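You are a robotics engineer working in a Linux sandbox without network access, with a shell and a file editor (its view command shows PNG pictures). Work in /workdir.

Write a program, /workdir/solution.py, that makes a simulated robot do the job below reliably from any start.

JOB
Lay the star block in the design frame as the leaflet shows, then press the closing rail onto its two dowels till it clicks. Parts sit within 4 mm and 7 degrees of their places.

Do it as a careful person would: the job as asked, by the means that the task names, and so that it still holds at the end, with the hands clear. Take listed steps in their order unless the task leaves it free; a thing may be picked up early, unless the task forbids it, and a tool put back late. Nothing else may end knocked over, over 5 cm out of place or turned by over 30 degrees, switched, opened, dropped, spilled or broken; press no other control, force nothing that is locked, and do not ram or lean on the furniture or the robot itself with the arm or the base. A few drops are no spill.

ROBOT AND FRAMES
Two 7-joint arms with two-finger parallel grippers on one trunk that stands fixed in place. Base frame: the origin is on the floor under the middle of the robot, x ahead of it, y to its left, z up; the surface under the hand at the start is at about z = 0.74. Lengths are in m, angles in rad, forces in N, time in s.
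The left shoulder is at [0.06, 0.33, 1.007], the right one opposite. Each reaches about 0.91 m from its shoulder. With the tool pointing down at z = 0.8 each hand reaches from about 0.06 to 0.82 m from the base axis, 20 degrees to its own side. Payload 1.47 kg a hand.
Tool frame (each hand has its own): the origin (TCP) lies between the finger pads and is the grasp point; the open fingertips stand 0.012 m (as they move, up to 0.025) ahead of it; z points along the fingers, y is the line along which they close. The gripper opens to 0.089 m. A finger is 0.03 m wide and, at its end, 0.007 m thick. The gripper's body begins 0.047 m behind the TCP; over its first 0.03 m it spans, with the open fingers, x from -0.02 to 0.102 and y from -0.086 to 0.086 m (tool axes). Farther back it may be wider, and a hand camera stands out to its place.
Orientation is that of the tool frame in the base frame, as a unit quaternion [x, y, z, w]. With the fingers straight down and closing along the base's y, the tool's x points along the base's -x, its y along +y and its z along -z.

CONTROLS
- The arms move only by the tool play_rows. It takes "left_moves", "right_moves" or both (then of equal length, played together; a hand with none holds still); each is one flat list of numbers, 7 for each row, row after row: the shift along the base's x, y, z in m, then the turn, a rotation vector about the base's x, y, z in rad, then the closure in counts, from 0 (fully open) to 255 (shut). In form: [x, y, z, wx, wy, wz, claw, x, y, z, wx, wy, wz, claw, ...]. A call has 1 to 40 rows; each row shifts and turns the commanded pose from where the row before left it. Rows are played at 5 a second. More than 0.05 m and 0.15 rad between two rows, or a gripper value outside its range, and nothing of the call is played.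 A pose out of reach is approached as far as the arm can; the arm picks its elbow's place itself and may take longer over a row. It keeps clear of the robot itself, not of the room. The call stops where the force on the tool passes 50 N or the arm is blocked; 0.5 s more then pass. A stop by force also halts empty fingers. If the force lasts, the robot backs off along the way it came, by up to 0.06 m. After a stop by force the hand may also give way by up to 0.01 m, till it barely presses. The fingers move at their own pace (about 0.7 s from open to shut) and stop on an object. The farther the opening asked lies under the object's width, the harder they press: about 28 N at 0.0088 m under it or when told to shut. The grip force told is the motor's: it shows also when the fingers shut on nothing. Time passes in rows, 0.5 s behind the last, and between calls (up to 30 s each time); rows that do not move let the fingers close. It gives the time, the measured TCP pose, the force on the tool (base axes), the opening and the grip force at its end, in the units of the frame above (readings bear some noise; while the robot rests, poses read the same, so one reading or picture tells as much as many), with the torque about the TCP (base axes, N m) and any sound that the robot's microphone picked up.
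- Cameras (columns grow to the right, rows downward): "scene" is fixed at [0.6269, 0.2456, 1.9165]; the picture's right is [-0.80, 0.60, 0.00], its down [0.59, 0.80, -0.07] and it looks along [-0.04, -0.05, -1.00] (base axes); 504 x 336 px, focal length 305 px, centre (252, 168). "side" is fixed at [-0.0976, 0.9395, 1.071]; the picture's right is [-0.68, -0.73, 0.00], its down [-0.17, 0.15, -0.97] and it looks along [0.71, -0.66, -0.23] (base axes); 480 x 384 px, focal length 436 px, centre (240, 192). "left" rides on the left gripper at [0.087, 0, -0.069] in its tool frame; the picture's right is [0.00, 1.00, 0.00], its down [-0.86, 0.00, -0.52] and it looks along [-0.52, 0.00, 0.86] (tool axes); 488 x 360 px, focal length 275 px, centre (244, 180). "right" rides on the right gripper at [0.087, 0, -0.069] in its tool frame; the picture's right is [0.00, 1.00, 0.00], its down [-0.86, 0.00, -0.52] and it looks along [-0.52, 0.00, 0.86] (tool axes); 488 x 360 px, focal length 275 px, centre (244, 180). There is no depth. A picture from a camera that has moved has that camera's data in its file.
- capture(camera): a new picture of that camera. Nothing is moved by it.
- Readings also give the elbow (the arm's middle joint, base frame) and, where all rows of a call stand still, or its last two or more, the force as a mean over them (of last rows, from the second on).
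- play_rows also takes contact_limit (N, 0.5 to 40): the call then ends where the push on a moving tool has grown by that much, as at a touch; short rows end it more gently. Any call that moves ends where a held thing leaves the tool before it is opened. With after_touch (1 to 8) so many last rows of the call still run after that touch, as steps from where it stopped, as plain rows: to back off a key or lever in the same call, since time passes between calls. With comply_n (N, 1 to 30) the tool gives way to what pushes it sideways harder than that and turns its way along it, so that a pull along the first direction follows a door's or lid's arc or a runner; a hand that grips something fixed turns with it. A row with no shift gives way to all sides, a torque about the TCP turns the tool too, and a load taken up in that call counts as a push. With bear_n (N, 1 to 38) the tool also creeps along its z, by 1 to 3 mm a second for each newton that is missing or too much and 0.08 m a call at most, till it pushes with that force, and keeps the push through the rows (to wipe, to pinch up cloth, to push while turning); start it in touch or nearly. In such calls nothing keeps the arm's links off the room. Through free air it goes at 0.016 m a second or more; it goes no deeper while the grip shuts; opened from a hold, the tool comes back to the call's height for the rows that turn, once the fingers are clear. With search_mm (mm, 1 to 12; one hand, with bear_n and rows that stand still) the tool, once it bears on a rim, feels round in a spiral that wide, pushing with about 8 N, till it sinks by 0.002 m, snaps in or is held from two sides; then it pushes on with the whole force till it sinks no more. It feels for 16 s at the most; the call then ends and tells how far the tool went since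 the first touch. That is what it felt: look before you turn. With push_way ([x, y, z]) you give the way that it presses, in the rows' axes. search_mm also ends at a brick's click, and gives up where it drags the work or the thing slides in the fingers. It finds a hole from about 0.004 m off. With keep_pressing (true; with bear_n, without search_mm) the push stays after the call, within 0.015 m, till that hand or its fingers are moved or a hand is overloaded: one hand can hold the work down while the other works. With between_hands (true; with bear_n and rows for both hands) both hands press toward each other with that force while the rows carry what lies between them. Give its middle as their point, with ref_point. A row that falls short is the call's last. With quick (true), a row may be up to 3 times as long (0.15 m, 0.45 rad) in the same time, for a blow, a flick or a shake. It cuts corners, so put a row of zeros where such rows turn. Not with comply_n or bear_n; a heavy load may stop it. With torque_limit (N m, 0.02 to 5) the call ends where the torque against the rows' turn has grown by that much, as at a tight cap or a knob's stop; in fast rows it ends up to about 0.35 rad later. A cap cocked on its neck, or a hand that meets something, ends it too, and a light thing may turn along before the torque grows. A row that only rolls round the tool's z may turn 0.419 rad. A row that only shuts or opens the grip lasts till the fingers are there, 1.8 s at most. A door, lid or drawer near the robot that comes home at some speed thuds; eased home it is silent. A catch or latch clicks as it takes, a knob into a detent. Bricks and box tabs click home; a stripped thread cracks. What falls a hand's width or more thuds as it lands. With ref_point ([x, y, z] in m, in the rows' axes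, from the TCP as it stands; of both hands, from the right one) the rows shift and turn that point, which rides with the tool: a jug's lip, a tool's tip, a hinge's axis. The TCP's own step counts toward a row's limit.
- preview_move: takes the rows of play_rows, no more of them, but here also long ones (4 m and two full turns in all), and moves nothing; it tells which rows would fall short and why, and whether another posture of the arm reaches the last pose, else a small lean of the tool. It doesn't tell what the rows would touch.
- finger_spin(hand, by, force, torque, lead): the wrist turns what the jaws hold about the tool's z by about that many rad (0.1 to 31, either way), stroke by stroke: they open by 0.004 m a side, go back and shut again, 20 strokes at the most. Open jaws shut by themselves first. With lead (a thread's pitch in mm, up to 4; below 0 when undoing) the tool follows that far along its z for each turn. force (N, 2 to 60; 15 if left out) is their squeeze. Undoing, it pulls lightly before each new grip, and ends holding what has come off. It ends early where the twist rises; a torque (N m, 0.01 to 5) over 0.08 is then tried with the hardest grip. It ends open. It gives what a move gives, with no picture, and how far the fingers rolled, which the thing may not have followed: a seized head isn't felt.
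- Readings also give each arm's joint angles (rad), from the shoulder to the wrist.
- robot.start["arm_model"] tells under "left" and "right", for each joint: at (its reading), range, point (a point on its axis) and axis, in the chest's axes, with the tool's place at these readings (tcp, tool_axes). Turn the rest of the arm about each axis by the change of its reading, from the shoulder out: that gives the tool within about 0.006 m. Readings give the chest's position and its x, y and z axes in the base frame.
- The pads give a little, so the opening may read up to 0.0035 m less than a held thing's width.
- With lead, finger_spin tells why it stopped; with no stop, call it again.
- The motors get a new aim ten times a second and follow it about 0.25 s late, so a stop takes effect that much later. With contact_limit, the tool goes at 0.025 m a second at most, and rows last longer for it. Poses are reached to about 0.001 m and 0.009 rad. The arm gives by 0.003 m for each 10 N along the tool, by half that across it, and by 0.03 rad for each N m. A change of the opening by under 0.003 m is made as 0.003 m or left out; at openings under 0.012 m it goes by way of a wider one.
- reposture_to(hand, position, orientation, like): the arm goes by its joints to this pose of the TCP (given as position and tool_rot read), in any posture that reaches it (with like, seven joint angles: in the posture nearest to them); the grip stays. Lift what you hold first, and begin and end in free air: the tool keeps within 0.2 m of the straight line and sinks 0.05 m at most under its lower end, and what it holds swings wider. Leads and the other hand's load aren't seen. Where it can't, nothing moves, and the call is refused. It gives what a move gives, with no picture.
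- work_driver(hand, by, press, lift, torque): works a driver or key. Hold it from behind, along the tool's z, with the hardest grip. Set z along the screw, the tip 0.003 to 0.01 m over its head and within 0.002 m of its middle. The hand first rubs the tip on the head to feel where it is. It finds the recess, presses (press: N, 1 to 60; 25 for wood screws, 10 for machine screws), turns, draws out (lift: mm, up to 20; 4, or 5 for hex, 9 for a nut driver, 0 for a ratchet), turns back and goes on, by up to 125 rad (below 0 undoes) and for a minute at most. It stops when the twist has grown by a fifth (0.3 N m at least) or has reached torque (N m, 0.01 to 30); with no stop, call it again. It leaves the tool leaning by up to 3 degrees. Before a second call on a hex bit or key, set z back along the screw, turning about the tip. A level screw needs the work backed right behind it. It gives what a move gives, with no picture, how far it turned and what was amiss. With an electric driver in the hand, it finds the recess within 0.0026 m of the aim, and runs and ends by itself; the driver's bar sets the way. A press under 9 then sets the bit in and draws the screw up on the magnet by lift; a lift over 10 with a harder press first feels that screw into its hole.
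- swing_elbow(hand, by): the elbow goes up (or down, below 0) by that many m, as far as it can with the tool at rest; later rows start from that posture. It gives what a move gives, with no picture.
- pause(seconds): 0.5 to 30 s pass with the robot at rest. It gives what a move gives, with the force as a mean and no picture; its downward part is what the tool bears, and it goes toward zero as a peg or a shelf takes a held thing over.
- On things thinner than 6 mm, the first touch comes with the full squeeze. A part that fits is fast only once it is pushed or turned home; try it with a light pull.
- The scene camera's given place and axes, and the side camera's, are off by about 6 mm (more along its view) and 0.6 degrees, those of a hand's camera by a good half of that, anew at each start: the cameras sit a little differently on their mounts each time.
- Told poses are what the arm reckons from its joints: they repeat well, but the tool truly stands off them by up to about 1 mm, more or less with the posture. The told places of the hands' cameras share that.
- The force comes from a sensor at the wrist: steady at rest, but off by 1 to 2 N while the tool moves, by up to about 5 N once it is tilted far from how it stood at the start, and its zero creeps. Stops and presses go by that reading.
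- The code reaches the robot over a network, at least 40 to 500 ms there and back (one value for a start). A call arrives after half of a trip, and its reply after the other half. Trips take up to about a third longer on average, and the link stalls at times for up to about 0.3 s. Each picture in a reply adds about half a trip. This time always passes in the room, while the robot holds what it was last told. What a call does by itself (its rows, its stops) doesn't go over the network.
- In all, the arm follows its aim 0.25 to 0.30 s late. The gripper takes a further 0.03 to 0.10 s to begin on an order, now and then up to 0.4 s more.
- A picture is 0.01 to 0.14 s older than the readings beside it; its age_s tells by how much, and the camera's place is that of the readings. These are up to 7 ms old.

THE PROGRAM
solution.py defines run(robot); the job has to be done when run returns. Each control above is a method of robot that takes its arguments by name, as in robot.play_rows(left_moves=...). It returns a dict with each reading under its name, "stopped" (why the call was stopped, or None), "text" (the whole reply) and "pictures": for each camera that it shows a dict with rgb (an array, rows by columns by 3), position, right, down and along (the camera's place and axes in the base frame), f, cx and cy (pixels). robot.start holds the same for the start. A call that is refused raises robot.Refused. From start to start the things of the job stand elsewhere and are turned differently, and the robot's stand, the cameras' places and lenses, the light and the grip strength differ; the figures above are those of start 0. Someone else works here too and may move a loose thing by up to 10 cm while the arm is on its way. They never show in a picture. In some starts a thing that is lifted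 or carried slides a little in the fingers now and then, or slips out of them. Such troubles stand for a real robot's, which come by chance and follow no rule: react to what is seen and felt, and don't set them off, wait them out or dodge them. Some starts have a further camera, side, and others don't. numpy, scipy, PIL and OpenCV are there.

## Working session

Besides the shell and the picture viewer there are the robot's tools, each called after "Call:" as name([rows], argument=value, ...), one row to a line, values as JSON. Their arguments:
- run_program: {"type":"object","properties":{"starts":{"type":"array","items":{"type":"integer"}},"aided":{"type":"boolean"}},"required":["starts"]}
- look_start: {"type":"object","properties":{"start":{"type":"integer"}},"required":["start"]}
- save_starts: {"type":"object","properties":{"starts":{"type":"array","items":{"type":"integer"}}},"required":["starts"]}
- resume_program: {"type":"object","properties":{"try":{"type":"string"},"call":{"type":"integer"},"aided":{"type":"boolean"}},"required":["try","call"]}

Start 0 reads:
t: 0.0
left_position: [0.425, 0.1825, 1.0168]
left_tool_rot: [0.0, 1.0, 0.0, 0.0]
left_ft_force: [0.0, 0.0, 0.0]
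left_torque: [0.0, 0.0, 0.0]
left_width: 0.0888
left_grip_force: 0.1
left_joint angles: [0.677, -0.293, -0.26, 2.187, -0.079, 1.239, -2.69]
left_elbow: [0.0401, 0.3631, 1.3019]
right_position: [0.3746, -0.1145, 1.0912]
right_tool_rot: [-0.003, 1.0, -0.001, 0.002]
right_ft_force: [0.0, 0.0, 0.0]
right_torque: [0.0, 0.0, 0.0]
right_width: 0.0888
right_grip_force: 0.2
right_joint angles: [0.833, -0.333, -0.188, 2.014, -0.066, 1.454, -2.484]
right_elbow: [0.036, -0.3709, 1.301]
chest position: [0.0001, -0.0001, 1.0071]
chest axes: [[1.0, 0.0, 0.0], [0.0, 1.0, 0.0], [0.0, 0.0, 1.0]]
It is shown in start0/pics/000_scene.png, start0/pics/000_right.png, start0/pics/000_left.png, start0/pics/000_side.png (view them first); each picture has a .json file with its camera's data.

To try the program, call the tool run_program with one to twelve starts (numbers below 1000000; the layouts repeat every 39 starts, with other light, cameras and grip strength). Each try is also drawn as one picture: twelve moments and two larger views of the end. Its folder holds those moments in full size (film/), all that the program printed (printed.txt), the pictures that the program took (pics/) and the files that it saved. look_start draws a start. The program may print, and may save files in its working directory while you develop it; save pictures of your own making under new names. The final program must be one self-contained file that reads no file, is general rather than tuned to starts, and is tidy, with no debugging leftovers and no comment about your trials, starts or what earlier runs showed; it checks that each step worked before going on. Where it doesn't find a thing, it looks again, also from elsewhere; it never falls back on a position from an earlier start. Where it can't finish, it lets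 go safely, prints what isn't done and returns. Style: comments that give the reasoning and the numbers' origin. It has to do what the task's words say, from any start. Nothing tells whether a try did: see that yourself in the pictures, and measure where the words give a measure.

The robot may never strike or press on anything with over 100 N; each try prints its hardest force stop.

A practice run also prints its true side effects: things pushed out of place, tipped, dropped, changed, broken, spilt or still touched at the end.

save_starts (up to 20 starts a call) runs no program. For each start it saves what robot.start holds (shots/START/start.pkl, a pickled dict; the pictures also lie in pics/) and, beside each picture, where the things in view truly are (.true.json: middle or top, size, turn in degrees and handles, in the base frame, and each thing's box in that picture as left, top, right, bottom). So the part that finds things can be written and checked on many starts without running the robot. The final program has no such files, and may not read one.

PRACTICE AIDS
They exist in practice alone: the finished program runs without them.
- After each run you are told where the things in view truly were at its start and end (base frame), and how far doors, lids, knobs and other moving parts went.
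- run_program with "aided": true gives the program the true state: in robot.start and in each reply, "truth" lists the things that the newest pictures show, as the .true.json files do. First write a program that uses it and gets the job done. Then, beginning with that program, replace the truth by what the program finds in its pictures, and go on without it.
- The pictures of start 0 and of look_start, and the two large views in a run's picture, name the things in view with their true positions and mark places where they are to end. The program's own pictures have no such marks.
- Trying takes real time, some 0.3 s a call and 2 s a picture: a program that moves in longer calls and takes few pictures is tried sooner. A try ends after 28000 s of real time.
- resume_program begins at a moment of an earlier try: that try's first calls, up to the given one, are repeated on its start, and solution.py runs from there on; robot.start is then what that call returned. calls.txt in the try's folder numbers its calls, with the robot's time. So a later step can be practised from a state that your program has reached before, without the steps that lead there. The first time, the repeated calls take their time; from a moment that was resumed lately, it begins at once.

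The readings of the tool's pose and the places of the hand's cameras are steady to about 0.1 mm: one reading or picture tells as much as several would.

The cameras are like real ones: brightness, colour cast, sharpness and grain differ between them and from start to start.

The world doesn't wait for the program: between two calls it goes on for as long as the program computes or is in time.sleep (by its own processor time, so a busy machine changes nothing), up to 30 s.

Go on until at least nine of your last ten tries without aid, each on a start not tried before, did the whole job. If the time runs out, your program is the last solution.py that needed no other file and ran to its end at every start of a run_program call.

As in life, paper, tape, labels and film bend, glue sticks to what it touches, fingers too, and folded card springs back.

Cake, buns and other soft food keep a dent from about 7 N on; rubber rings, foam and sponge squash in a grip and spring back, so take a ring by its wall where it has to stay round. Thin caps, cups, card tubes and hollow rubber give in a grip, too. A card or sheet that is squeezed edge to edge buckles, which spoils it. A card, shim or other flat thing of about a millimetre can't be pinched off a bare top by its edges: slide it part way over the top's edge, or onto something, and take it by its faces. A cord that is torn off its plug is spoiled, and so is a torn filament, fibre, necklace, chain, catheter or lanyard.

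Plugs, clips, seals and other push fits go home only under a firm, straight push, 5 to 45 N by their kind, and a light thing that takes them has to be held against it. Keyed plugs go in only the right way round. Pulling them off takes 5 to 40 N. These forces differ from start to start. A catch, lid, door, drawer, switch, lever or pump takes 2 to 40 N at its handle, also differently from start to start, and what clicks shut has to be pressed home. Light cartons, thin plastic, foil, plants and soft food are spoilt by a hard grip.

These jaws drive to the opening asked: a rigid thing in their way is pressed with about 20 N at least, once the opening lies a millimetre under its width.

```bash
cd /workdir; ls -laR . | head -50; for f in start0/pics/*.json; do echo $f; cat $f; echo; done; nproc; python3 -c "import cv2,scipy,numpy;print(cv2.__version__,scipy.__version__,numpy.__version__)"
```

```text
.:
total 16
drwxr-xr-x  4 agent agent 4096 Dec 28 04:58 .
drwxr-xr-x 22 root  root  4096 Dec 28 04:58 ..
drwxr-xr-x  2 agent agent 4096 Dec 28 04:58 pics
drwxr-xr-x  3 agent agent 4096 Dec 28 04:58 start0

./pics:
total 8
drwxr-xr-x 2 agent agent 4096 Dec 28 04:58 .
drwxr-xr-x 4 agent agent 4096 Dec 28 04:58 ..

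./start0:
total 12
drwxr-xr-x 3 agent agent 4096 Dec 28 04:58 .
drwxr-xr-x 4 agent agent 4096 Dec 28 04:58 ..
drwxr-xr-x 2 agent agent 4096 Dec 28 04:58 pics

./start0/pics:
total 1056
drwxr-xr-x 2 agent agent   4096 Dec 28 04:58 .
drwxr-xr-x 3 agent agent   4096 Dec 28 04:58 ..
-rw-r--r-- 1 agent agent    190 Jan  1  1970 000_left.json
-rw-r--r-- 1 agent agent 256607 Jan  1  1970 000_left.png
-rw-r--r-- 1 agent agent    195 Jan  1  1970 000_right.json
-rw-r--r-- 1 agent agent 269195 Jan  1  1970 000_right.png
-rw-r--r-- 1 agent agent    198 Jan  1  1970 000_scene.json
-rw-r--r-- 1 agent agent 240334 Jan  1  1970 000_scene.png
-rw-r--r-- 1 agent agent    198 Jan  1  1970 000_side.json
-rw-r--r-- 1 agent agent 285450 Jan  1  1970 000_side.png
start0/pics/000_left.json
{"position": [0.3383, 0.182, 1.086], "right": [-0.0007, 1.0, 0.0], "down": [0.8568, 0.0006, 0.5157], "along": [0.5157, 0.0004, -0.8568], "f": 275.2, "cx": 244.0, "cy": 180.0, "age_s": 0.119}
start0/pics/000_right.json
{"position": [0.2874, -0.114, 1.1606], "right": [-0.0056, 1.0, -0.0023], "down": [0.8549, 0.006, 0.5188], "along": [0.5188, 0.0009, -0.8549], "f": 275.2, "cx": 244.0, "cy": 180.0, "age_s": 0.131}
start0/pics/000_scene.json
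{"position": [0.6269, 0.2456, 1.9165], "right": [-0.8037, 0.5951, 0.0], "down": [0.5937, 0.8019, -0.0667], "along": [-0.0397, -0.0536, -0.9978], "f": 305.4, "cx": 252.0, "cy": 168.0, "age_s": 0.127}
start0/pics/000_side.json
{"position": [-0.0976, 0.9395, 1.071], "right": [-0.6816, -0.7318, 0.0], "down": [-0.1665, 0.155, -0.9738], "along": [0.7126, -0.6637, -0.2275], "f": 436.1, "cx": 240.0, "cy": 192.0, "age_s": 0.112}
2
4.12.0 1.16.1 2.3.5
```

View /workdir/start0/pics/000_scene.png

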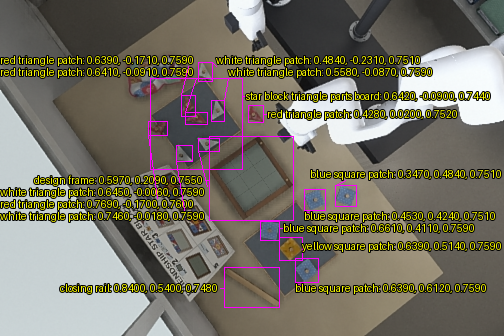

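View /workdir/start0/pics/000_right.png

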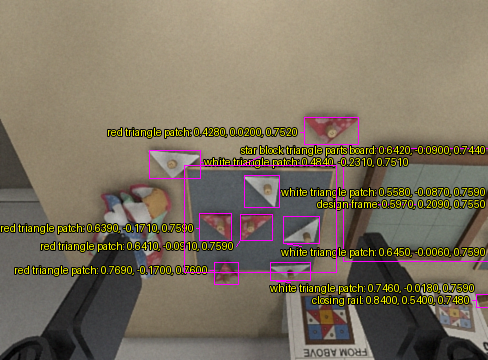

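View /workdir/start0/pics/000_left.png

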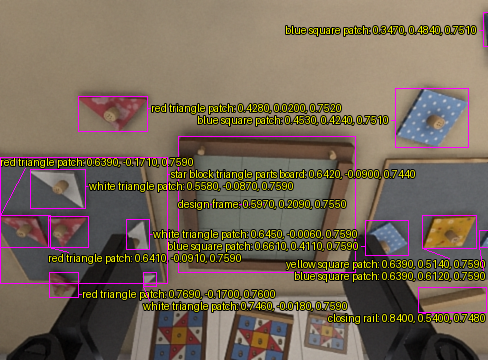

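View /workdir/start0/pics/000_side.png

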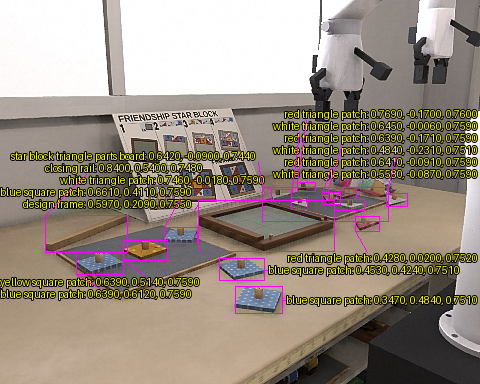

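Call:
save_starts(starts=[0,1,2,3,4,5,6,7,8,9,10,11,12,13,14,15,16,17,18,19])

```text
shots/0: start.pkl, pics/000_scene.true.json, pics/000_right.true.json, pics/000_left.true.json, pics/000_side.true.json
shots/1: start.pkl, pics/000_scene.true.json, pics/000_right.true.json, pics/000_left.true.json, pics/000_side.true.json
shots/2: start.pkl, pics/000_scene.true.json, pics/000_right.true.json, pics/000_left.true.json, pics/000_side.true.json
shots/3: start.pkl, pics/000_scene.true.json, pics/000_right.true.json, pics/000_left.true.json, pics/000_side.true.json
shots/4: start.pkl, pics/000_scene.true.json, pics/000_right.true.json, pics/000_left.true.json, pics/000_side.true.json
shots/5: start.pkl, pics/000_scene.true.json, pics/000_right.true.json, pics/000_left.true.json, pics/000_side.true.json
shots/6: start.pkl, pics/000_scene.true.json, pics/000_right.true.json, pics/000_left.true.json, pics/000_side.true.json
shots/7: start.pkl, pics/000_scene.true.json, pics/000_right.true.json, pics/000_left.true.json, pics/000_side.true.json
shots/8: start.pkl, pics/000_scene.true.json, pics/000_right.true.json, pics/000_left.true.json, pics/000_side.true.json
shots/9: start.pkl, pics/000_scene.true.json, pics/000_right.true.json, pics/000_left.true.json, pics/000_side.true.json
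shots/10: start.pkl, pics/000_scene.true.json, pics/000_right.true.json, pics/000_left.true.json, pics/000_side.true.json
shots/11: start.pkl, pics/000_scene.true.json, pics/000_right.true.json, pics/000_left.true.json, pics/000_side.true.json
shots/12: start.pkl, pics/000_scene.true.json, pics/000_right.true.json, pics/000_left.true.json, pics/000_side.true.json
shots/13: start.pkl, pics/000_scene.true.json, pics/000_right.true.json, pics/000_left.true.json, pics/000_side.true.json
shots/14: start.pkl, pics/000_scene.true.json, pics/000_right.true.json, pics/000_left.true.json, pics/000_side.true.json
shots/15: start.pkl, pics/000_scene.true.json, pics/000_right.true.json, pics/000_left.true.json, pics/000_side.true.json
shots/16: start.pkl, pics/000_scene.true.json, pics/000_right.true.json, pics/000_left.true.json, pics/000_side.true.json
shots/17: start.pkl, pics/000_scene.true.json, pics/000_right.true.json, pics/000_left.true.json, pics/000_side.true.json
shots/18: start.pkl, pics/000_scene.true.json, pics/000_right.true.json, pics/000_left.true.json, pics/000_side.true.json
shots/19: start.pkl, pics/000_scene.true.json, pics/000_right.true.json, pics/000_left.true.json, pics/000_side.true.json
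```

Call:
save_starts(starts=[20,21,22,23,24,25,26,27,28,29,30,31,32,33,34,35,36,37,38])

```text
shots/20: start.pkl, pics/000_scene.true.json, pics/000_right.true.json, pics/000_left.true.json, pics/000_side.true.json
shots/21: start.pkl, pics/000_scene.true.json, pics/000_right.true.json, pics/000_left.true.json, pics/000_side.true.json
shots/22: start.pkl, pics/000_scene.true.json, pics/000_right.true.json, pics/000_left.true.json, pics/000_side.true.json
shots/23: start.pkl, pics/000_scene.true.json, pics/000_right.true.json, pics/000_left.true.json, pics/000_side.true.json
shots/24: start.pkl, pics/000_scene.true.json, pics/000_right.true.json, pics/000_left.true.json, pics/000_side.true.json
shots/25: start.pkl, pics/000_scene.true.json, pics/000_right.true.json, pics/000_left.true.json, pics/000_side.true.json
shots/26: start.pkl, pics/000_scene.true.json, pics/000_right.true.json, pics/000_left.true.json, pics/000_side.true.json
shots/27: start.pkl, pics/000_scene.true.json, pics/000_right.true.json, pics/000_left.true.json, pics/000_side.true.json
shots/28: start.pkl, pics/000_scene.true.json, pics/000_right.true.json, pics/000_left.true.json, pics/000_side.true.json
shots/29: start.pkl, pics/000_scene.true.json, pics/000_right.true.json, pics/000_left.true.json, pics/000_side.true.json
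shots/30: start.pkl, pics/000_scene.true.json, pics/000_right.true.json, pics/000_left.true.json, pics/000_side.true.json
shots/31: start.pkl, pics/000_scene.true.json, pics/000_right.true.json, pics/000_left.true.json, pics/000_side.true.json
shots/32: start.pkl, pics/000_scene.true.json, pics/000_right.true.json, pics/000_left.true.json, pics/000_side.true.json
shots/33: start.pkl, pics/000_scene.true.json, pics/000_right.true.json, pics/000_left.true.json, pics/000_side.true.json
shots/34: start.pkl, pics/000_scene.true.json, pics/000_right.true.json, pics/000_left.true.json, pics/000_side.true.json
shots/35: start.pkl, pics/000_scene.true.json, pics/000_right.true.json, pics/000_left.true.json, pics/000_side.true.json
shots/36: start.pkl, pics/000_scene.true.json, pics/000_right.true.json, pics/000_left.true.json, pics/000_side.true.json
shots/37: start.pkl, pics/000_scene.true.json, pics/000_right.true.json, pics/000_left.true.json, pics/000_side.true.json
shots/38: start.pkl, pics/000_scene.true.json, pics/000_right.true.json, pics/000_left.true.json, pics/000_side.true.json
```

```bash
cd /workdir; ls shots/0 shots/0/pics shots/1/pics; cat shots/0/pics/000_scene.true.json; echo; python3 -c "
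import pickle
d=pickle.load(open('shots/0/start.pkl','rb'))
for k,v in d.items():
    if k!='pictures': print(k,':',v)
for k,v in d['pictures'].items(): print(k,{a:(b if a!='rgb' else b.shape) for a,b in v.items()})
"
```

```text
shots/0:
pics
start.pkl

shots/0/pics:
000_left.json
000_left.png
000_left.true.json
000_right.json
000_right.png
000_right.true.json
000_scene.json
000_scene.png
000_scene.true.json
000_side.json
000_side.png
000_side.true.json

shots/1/pics:
000_left.json
000_left.png
000_left.true.json
000_right.json
000_right.png
000_right.true.json
000_scene.json
000_scene.png
000_scene.true.json
000_side.json
000_side.png
000_side.true.json
{"time_s": 0.0, "things": [{"name": "design frame", "centre": [0.597, 0.209, 0.755], "size": [0.232, 0.232, 0.031], "yaw": -92.0, "tilt": 0, "foot_top_z": [0.74, 0.771], "box": [209, 136, 293, 220]}, {"name": "yellow square patch", "centre": [0.639, 0.514, 0.759], "size": [0.062, 0.062, 0.023], "yaw": -86.0, "tilt": 0, "foot_top_z": [0.748, 0.771], "box": [279, 237, 302, 260]}, {"name": "blue square patch", "centre": [0.453, 0.424, 0.751], "size": [0.062, 0.062, 0.023], "yaw": -15.0, "tilt": 0, "foot_top_z": [0.74, 0.763], "box": [304, 189, 325, 210]}, {"name": "red triangle patch", "centre": [0.428, 0.02, 0.752], "size": [0.06, 0.06, 0.023], "yaw": 134.0, "tilt": 0, "foot_top_z": [0.74, 0.763], "box": [248, 105, 263, 122]}, {"name": "white triangle patch", "centre": [0.558, -0.087, 0.759], "size": [0.06, 0.06, 0.023], "yaw": -94.0, "tilt": 0, "foot_top_z": [0.748, 0.771], "box": [211, 100, 224, 121]}, {"name": "blue square patch", "centre": [0.639, 0.612, 0.759], "size": [0.062, 0.062, 0.023], "yaw": 90.0, "tilt": 0, "foot_top_z": [0.748, 0.771], "box": [295, 258, 318, 282]}, {"name": "red triangle patch", "centre": [0.641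, -0.091, 0.759], "size": [0.06, 0.06, 0.023], "yaw": 2.0, "tilt": 0, "foot_top_z": [0.748, 0.771], "box": [185, 112, 207, 124]}, {"name": "white triangle patch", "centre": [0.484, -0.231, 0.751], "size": [0.06, 0.06, 0.023], "yaw": 126.0, "tilt": 22, "foot_top_z": [0.725, 0.777], "box": [198, 62, 212, 81]}, {"name": "blue square patch", "centre": [0.347, 0.484, 0.751], "size": [0.062, 0.062, 0.023], "yaw": 122.0, "tilt": 0, "foot_top_z": [0.74, 0.763], "box": [335, 185, 356, 206]}, {"name": "red triangle patch", "centre": [0.639, -0.171, 0.759], "size": [0.06, 0.06, 0.023], "yaw": -93.0, "tilt": 0, "foot_top_z": [0.748, 0.771], "box": [181, 95, 195, 116]}, {"name": "white triangle patch", "centre": [0.645, -0.006, 0.759], "size": [0.06, 0.06, 0.023], "yaw": 177.0, "tilt": 0, "foot_top_z": [0.748, 0.771], "box": [198, 138, 219, 151]}, {"name": "blue square patch", "centre": [0.661, 0.411, 0.759], "size": [0.062, 0.062, 0.023], "yaw": 43.0, "tilt": 0, "foot_top_z": [0.748, 0.771], "box": [260, 221, 279, 240]}, {"name": "red triangle patch", "centre": [0.769, -0.17, 0.76], "size": [0.06, 0.06, 0.023], "yaw": -153.0, "tilt": 13, "foot_top_z": [0.74, 0.78], "box": [148, 121, 167, 135]}, {"name": "white triangle patch", "centre": [0.746, -0.018, 0.759], "size": [0.06, 0.06, 0.023], "yaw": 139.0, "tilt": 0, "foot_top_z": [0.748, 0.771], "box": [176, 145, 192, 161]}, {"name": "closing rail", "centre": [0.84, 0.54, 0.748], "size": [0.232, 0.02, 0.016], "yaw": 111.0, "tilt": 0, "foot_top_z": [0.74, 0.756], "box": [224, 267, 279, 307]}, {"name": "star block triangle parts board", "centre": [0.642, -0.09, 0.744], "size": [0.26, 0.26, 0.008], "yaw": -91.0, "tilt": 0, "foot_top_z": [0.74, 0.748], "box": [150, 78, 242, 169]}]}
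stopped : None
text : t: 0.0
left_position: [0.425, 0.1825, 1.0168]
left_tool_rot: [0.0, 1.0, 0.0, 0.0]
left_ft_force: [0.0, 0.0, 0.0]
left_torque: [0.0, 0.0, 0.0]
left_width: 0.0888
left_grip_force: 0.1
left_joint angles: [0.677, -0.293, -0.26, 2.187, -0.079, 1.239, -2.69]
left_elbow: [0.0401, 0.3631, 1.3019]
right_position: [0.3746, -0.1145, 1.0912]
right_tool_rot: [-0.003, 1.0, -0.001, 0.002]
right_ft_force: [0.0, 0.0, 0.0]
right_torque: [0.0, 0.0, 0.0]
right_width: 0.0888
right_grip_force: 0.2
right_joint angles: [0.833, -0.333, -0.188, 2.014, -0.066, 1.454, -2.484]
right_elbow: [0.036, -0.3709, 1.301]
chest position: [0.0001, -0.0001, 1.0071]
chest axes: [[1.0, 0.0, 0.0], [0.0, 1.0, 0.0], [0.0, 0.0, 1.0]]
t : 0.0
left_position : [0.425, 0.1825, 1.0168]
left_tool_rot : [0.0, 1.0, 0.0, 0.0]
left_ft_force : [0.0, 0.0, 0.0]
left_torque : [0.0, 0.0, 0.0]
left_width : 0.0888
left_grip_force : 0.1
left_joint angles : [0.677, -0.293, -0.26, 2.187, -0.079, 1.239, -2.69]
left_elbow : [0.0401, 0.3631, 1.3019]
right_position : [0.3746, -0.1145, 1.0912]
right_tool_rot : [-0.003, 1.0, -0.001, 0.002]
right_ft_force : [0.0, 0.0, 0.0]
right_torque : [0.0, 0.0, 0.0]
right_width : 0.0888
right_grip_force : 0.2
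right_joint angles : [0.833, -0.333, -0.188, 2.014, -0.066, 1.454, -2.484]
right_elbow : [0.036, -0.3709, 1.301]
chest position : [0.0001, -0.0001, 1.0071]
chest axes : [[1.0, 0.0, 0.0], [0.0, 1.0, 0.0], [0.0, 0.0, 1.0]]
arm_model : {'left': {'at': [0.67701, -0.29252, -0.26023, 2.1869, -0.07837, 1.23953, -2.6892], 'range': [[-3.05433, 3.05433], [-2.02458, 2.05949], [-3.05433, 3.05433], [-0.05236, 3.15905], [-3.05433, 3.05433], [-1.65806, 3.10669], [-3.05433, 3.05433]], 'point': [[0.06, 0.33, 0.0], [0.06, 0.33, 0.0], [-0.0058, 0.3829, 0.2806], [0.0405, 0.363, 0.2952], [0.3569, 0.2157, 0.2566], [0.3569, 0.2157, 0.2566], [0.4252, 0.1825, 0.1596]], 'axis': [[0.0, 0.0, -1.0], [0.6265, 0.7794, 0.0], [0.2247, -0.1806, -0.9575], [0.4134, 0.9075, -0.0742], [-0.85, 0.4138, 0.3259], [0.4376, 0.8992, -0.0002], [0.0007, -0.0001, 1.0]], 'slides': [False, False, False, False, False, False, False], 'tcp': [0.4251, 0.1825, 0.0098], 'tool_axes': [[-1.0, 0.0005, 0.0007], [0.0005, 1.0, 0.0001], [-0.0007, 0.0001, -1.0]]}, 'right': {'at': [0.83287, -0.33301, -0.1885, 2.01481, -0.0658, 1.45334, -2.48378], 'range': [[-3.05433, 3.05433], [-2.02458, 2.05949], [-3.05433, 3.05433], [-0.05236, 3.15905], [-3.05433, 3.05433], [-1.65806, 3.10669], [-3.05433, 3.05433]], 'point': [[0.06, -0.33, 0.0], [0.06, -0.33, 0.0], [-0.0045, -0.4009, 0.2769], [0.0356, -0.3714, 0.2938], [0.314, -0.1607, 0.3309], [0.314, -0.1607, 0.3309], [0.3743, -0.1142, 0.234]], 'axis': [[0.0, 0.0, 1.0], [-0.7399, 0.6728, 0.0], [-0.22, -0.2419, 0.945], [-0.6077, 0.7918, 0.0612], [0.7836, 0.6103, -0.116], [-0.6149, 0.7886, -0.004], [0.0035, -0.0024, -1.0]], 'slides': [False, False, False, False, False, False, False], 'tcp': [0.3748, -0.1145, 0.0842], 'tool_axes': [[-1.0, -0.0044, -0.0035], [-0.0044, 1.0, -0.0024], [0.0035, -0.0024,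 -1.0]]}}
scene {'position': array([0.6269, 0.2456, 1.9165]), 'right': array([-0.8037,  0.5951,  0.    ]), 'down': array([ 0.5937,  0.8019, -0.0667]), 'along': array([-0.0397, -0.0536, -0.9978]), 'f': 305.4, 'cx': 252.0, 'cy': 168.0, 'age_s': 0.127, 'rgb': (336, 504, 3)}
right {'position': array([ 0.2874, -0.114 ,  1.1606]), 'right': array([-0.0056,  1.    , -0.0023]), 'down': array([0.8549, 0.006 , 0.5188]), 'along': array([ 0.5188,  0.0009, -0.8549]), 'f': 275.2, 'cx': 244.0, 'cy': 180.0, 'age_s': 0.131, 'rgb': (360, 488, 3)}
left {'position': array([0.3383, 0.182 , 1.086 ]), 'right': array([-7.e-04,  1.e+00,  0.e+00]), 'down': array([8.568e-01, 6.000e-04, 5.157e-01]), 'along': array([ 5.157e-01,  4.000e-04, -8.568e-01]), 'f': 275.2, 'cx': 244.0, 'cy': 180.0, 'age_s': 0.119, 'rgb': (360, 488, 3)}
side {'position': array([-0.0976,  0.9395,  1.071 ]), 'right': array([-0.6816, -0.7318,  0.    ]), 'down': array([-0.1665,  0.155 , -0.9738]), 'along': array([ 0.7126, -0.6637, -0.2275]), 'f': 436.1, 'cx': 240.0, 'cy': 192.0, 'age_s': 0.112, 'rgb': (384, 480, 3)}
```

```bash
cd /workdir; mkdir -p v; cat > mont.py <<'E'
import sys,cv2,numpy as np
def mont(files,cols,out,scale=1,labels=None):
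    ims=[cv2.imread(f) if isinstance(f,str) else f for f in files]
    ims=[cv2.resize(i,None,fx=scale,fy=scale,interpolation=cv2.INTER_CUBIC) for i in ims]
    h=max(i.shape[0] for i in ims);w=max(i.shape[1] for i in ims)
    rows=(len(ims)+cols-1)//cols
    M=np.zeros((rows*h,cols*w,3),np.uint8)
    for k,i in enumerate(ims):
        if labels: cv2.putText(i,str(labels[k]),(4,16),0,0.55,(0,255,255),2)
        M[k//cols*h:k//cols*h+i.shape[0],k%cols*w:k%cols*w+i.shape[1]]=i
    cv2.imwrite(out,M)
if __name__=='__main__':
    mont(sys.argv[4:],int(sys.argv[2]),sys.argv[1],float(sys.argv[3]))
E
python3 mont.py v/a.png 2 2 shots/0/pics/000_{scene,side,left,right}.png
python3 -c "
from mont import *
mont(['shots/%d/pics/000_scene.png'%i for i in range(12)],4,'v/b.png',1,list(range(12)))"
```

```text
(no output)
```

View /workdir/v/a.png

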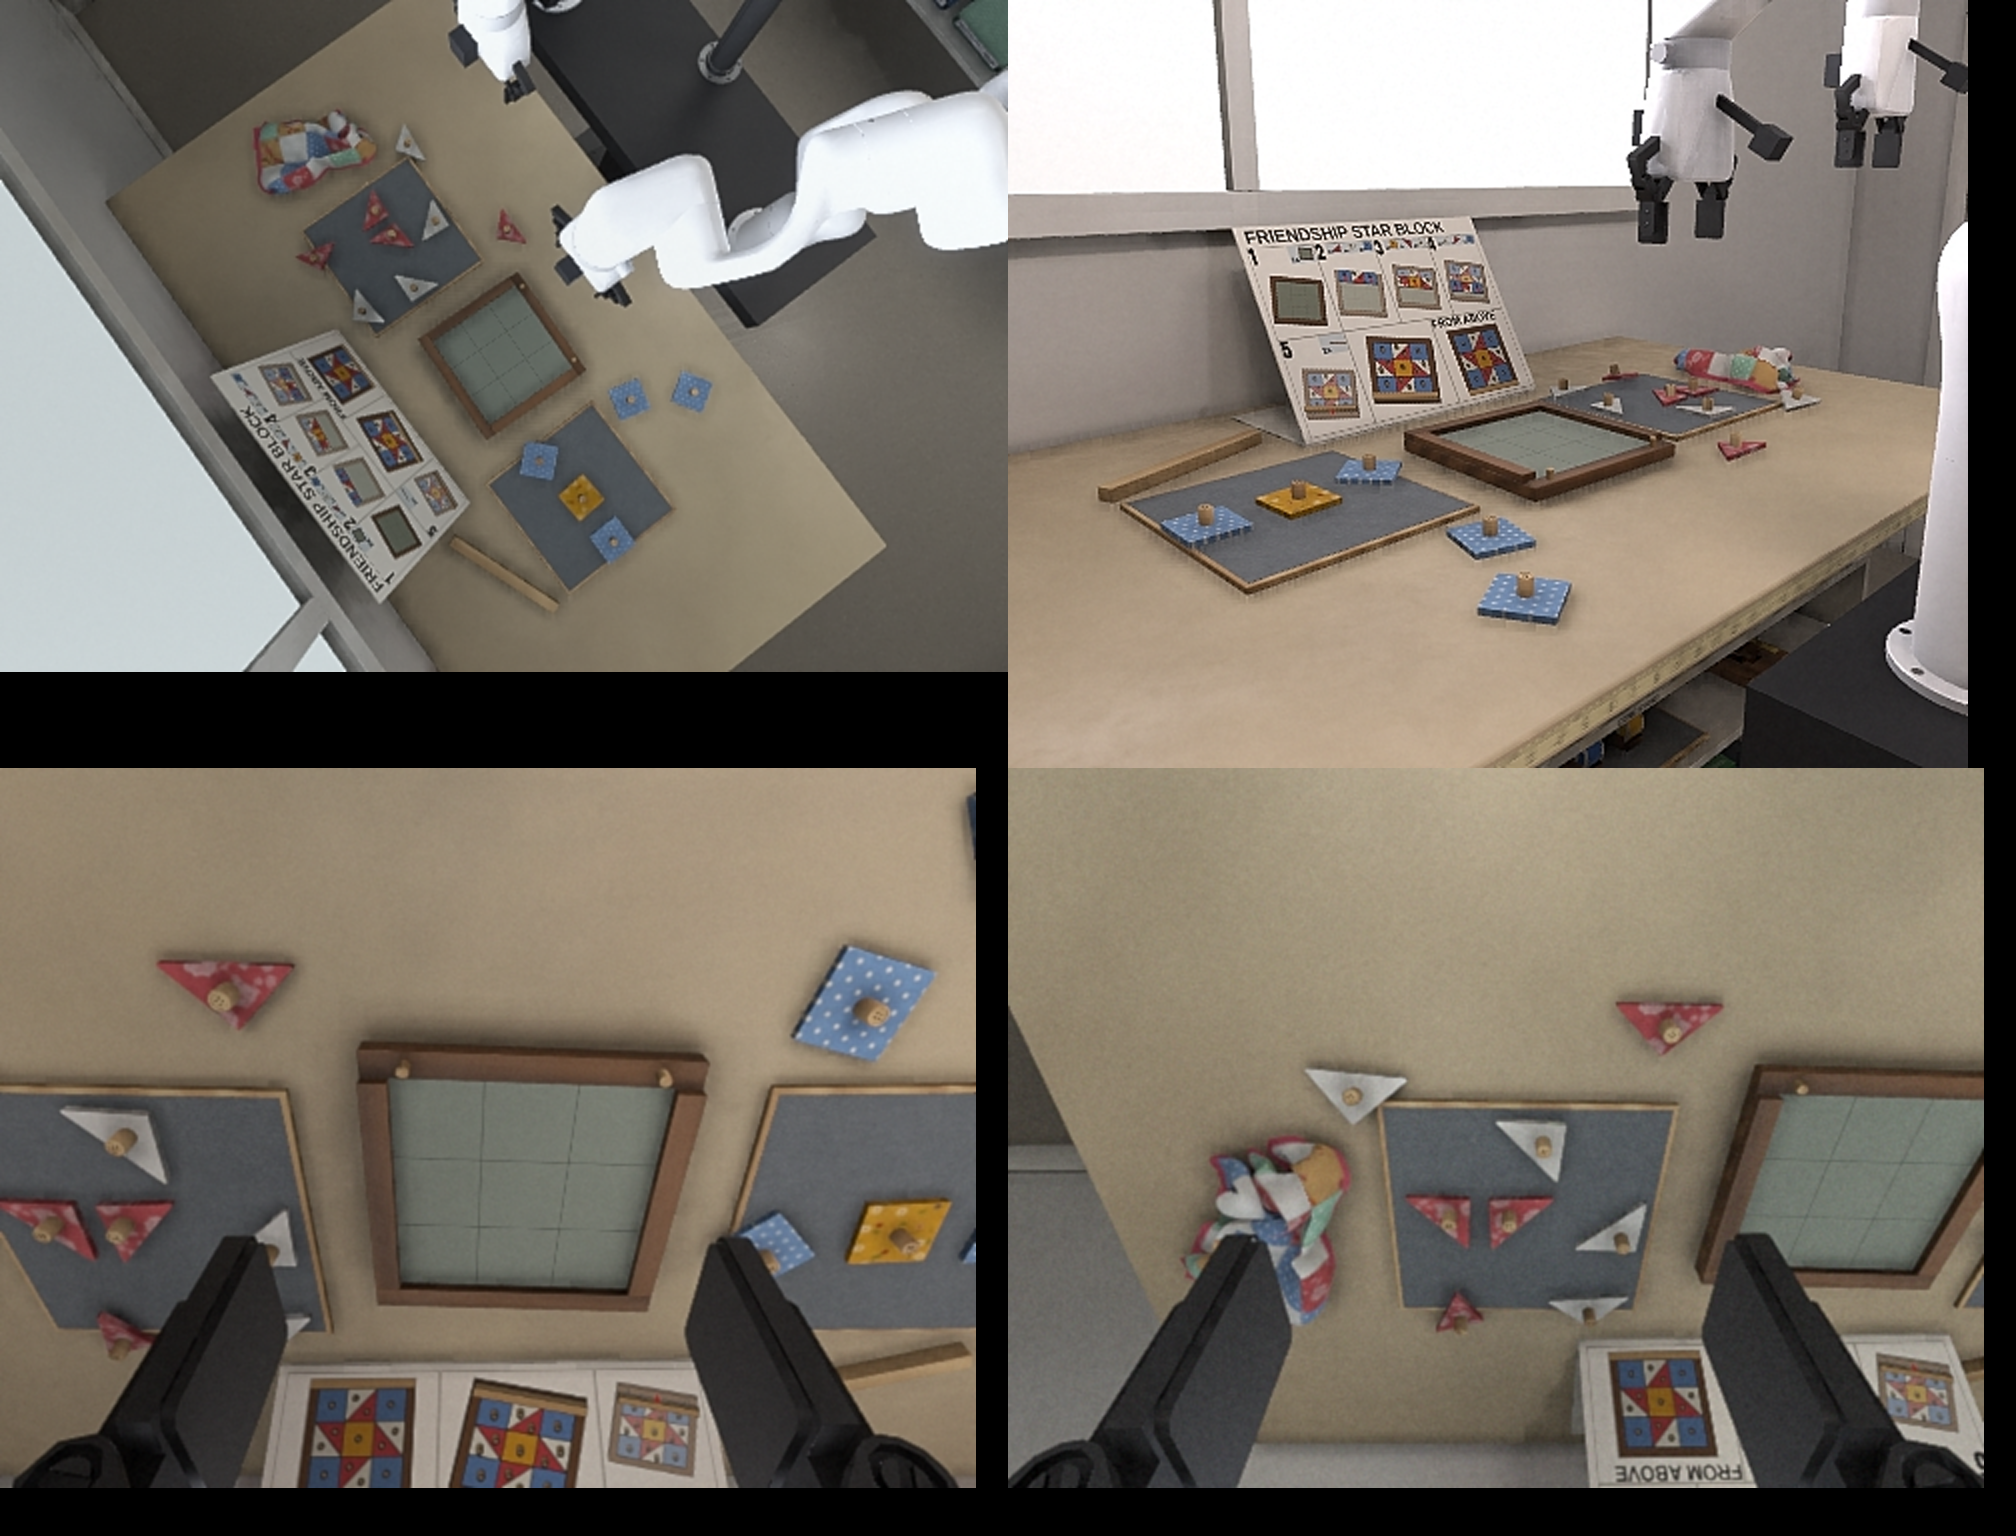

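View /workdir/v/b.png

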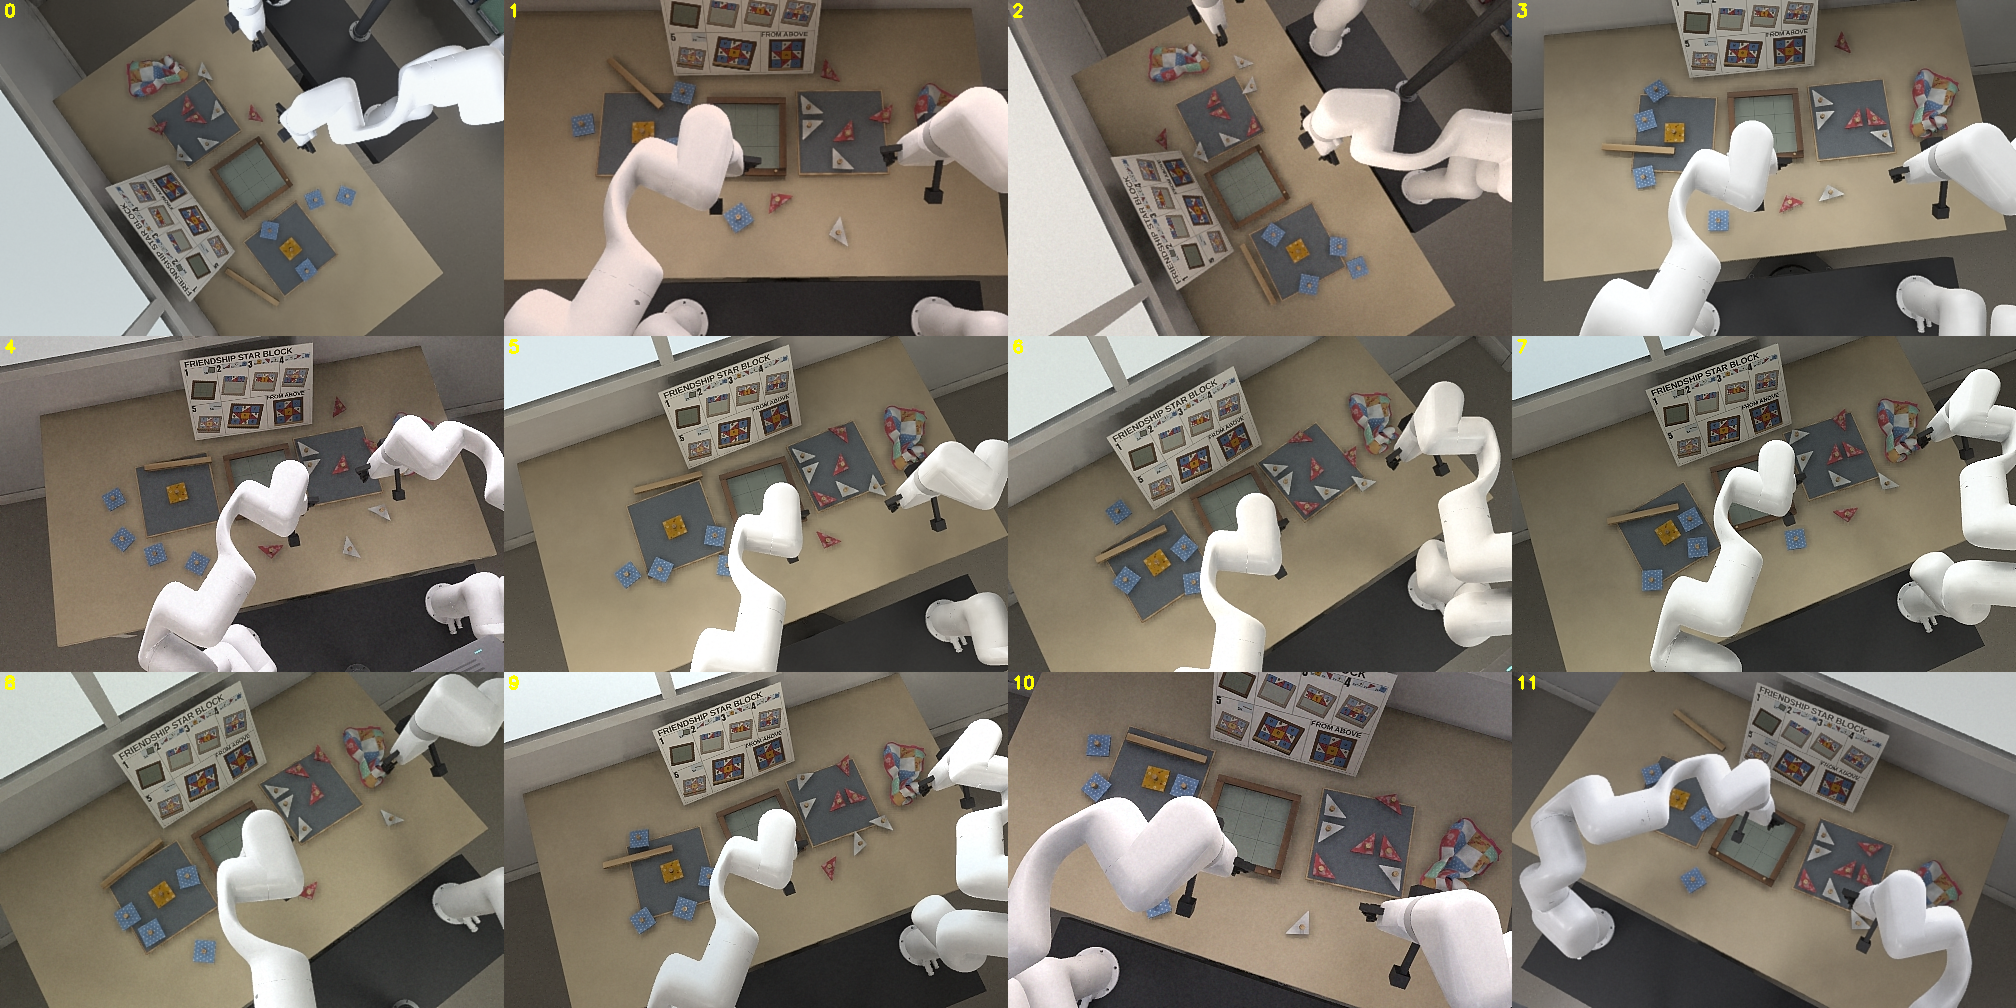

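```bash
cd /workdir; cat > st.py <<'E'
import json,glob,pickle,numpy as np
def truth(s):
    out={}
    for f in glob.glob(f'shots/{s}/pics/*.true.json'):
        for t in json.load(open(f))['things']:
            out[(t['name'],tuple(t['centre']))]=t
    return list(out.values())
if __name__=='__main__':
  for s in range(39):
    T=truth(s)
    d=pickle.load(open(f'shots/{s}/start.pkl','rb'))
    fr=[t for t in T if t['name']=='design frame'][0]
    r=[t for t in T if t['name']=='closing rail']
    from collections import Counter
    c=Counter(t['name'].split()[0] for t in T)
    print(s,'frame',fr['centre'],fr['yaw'],'rail',[(x['centre'],x['yaw'],x['tilt']) for x in r],''.join(f'{k[0]}{v}' for k,v in sorted(c.items())),'tilts',[(t['name'][0],t['tilt']) for t in T if t['tilt'] and 'patch' in t['name']],'side' in d['pictures'],d['left_position'],d['right_position'])
  names=Counter(t['name'] for s in range(39) for t in truth(s)); print(names)
  for n in names:
    P=np.array([t['centre'] for s in range(39) for t in truth(s) if t['name']==n]); print(n,P.min(0),P.max(0), set(tuple(t['size']) for s in range(39) for t in truth(s) if t['name']==n))
E
python3 st.py
```

```text
0 frame [0.597, 0.209, 0.755] -92.0 rail [([0.84, 0.54, 0.748], 111.0, 0)] b4c1d1r4s1w4y1 tilts [('w', 22), ('r', 13)] True [0.425, 0.1825, 1.0168] [0.3746, -0.1145, 1.0912]
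1 frame [0.572, 0.166, 0.755] -91.0 rail [([0.74, 0.496, 0.754], -133.0, 4)] b4c1d1r4s1w4y1 tilts [] True [0.4102, 0.2134, 1.034] [0.424, -0.1857, 1.0597]Traceback (most recent call last):
  File "/workdir/st.py", line 16, in <module>
    print(s,'frame',fr['centre'],fr['yaw'],'rail',[(x['centre'],x['yaw'],x['tilt']) for x in r],''.join(f'{k[0]}{v}' for k,v in sorted(c.items())),'tilts',[(t['name'][0],t['tilt']) for t in T if t['tilt'] and 'patch' in t['name']],'side' in d['pictures'],d['left_position'],d['right_position'])
                                                                                                                                                                                                   ~^^^^^^^^
KeyError: 'tilt'
```

```bash
cd /workdir; python3 -c "
from mont import *
mont(['shots/%d/pics/000_scene.png'%i for i in range(12,28)],4,'v/b.png',1,list(range(12,28)))
mont(['shots/%d/pics/000_scene.png'%i for i in range(28,39)],4,'v/c.png',1,list(range(28,39)))"
```

```text
(no output)
```

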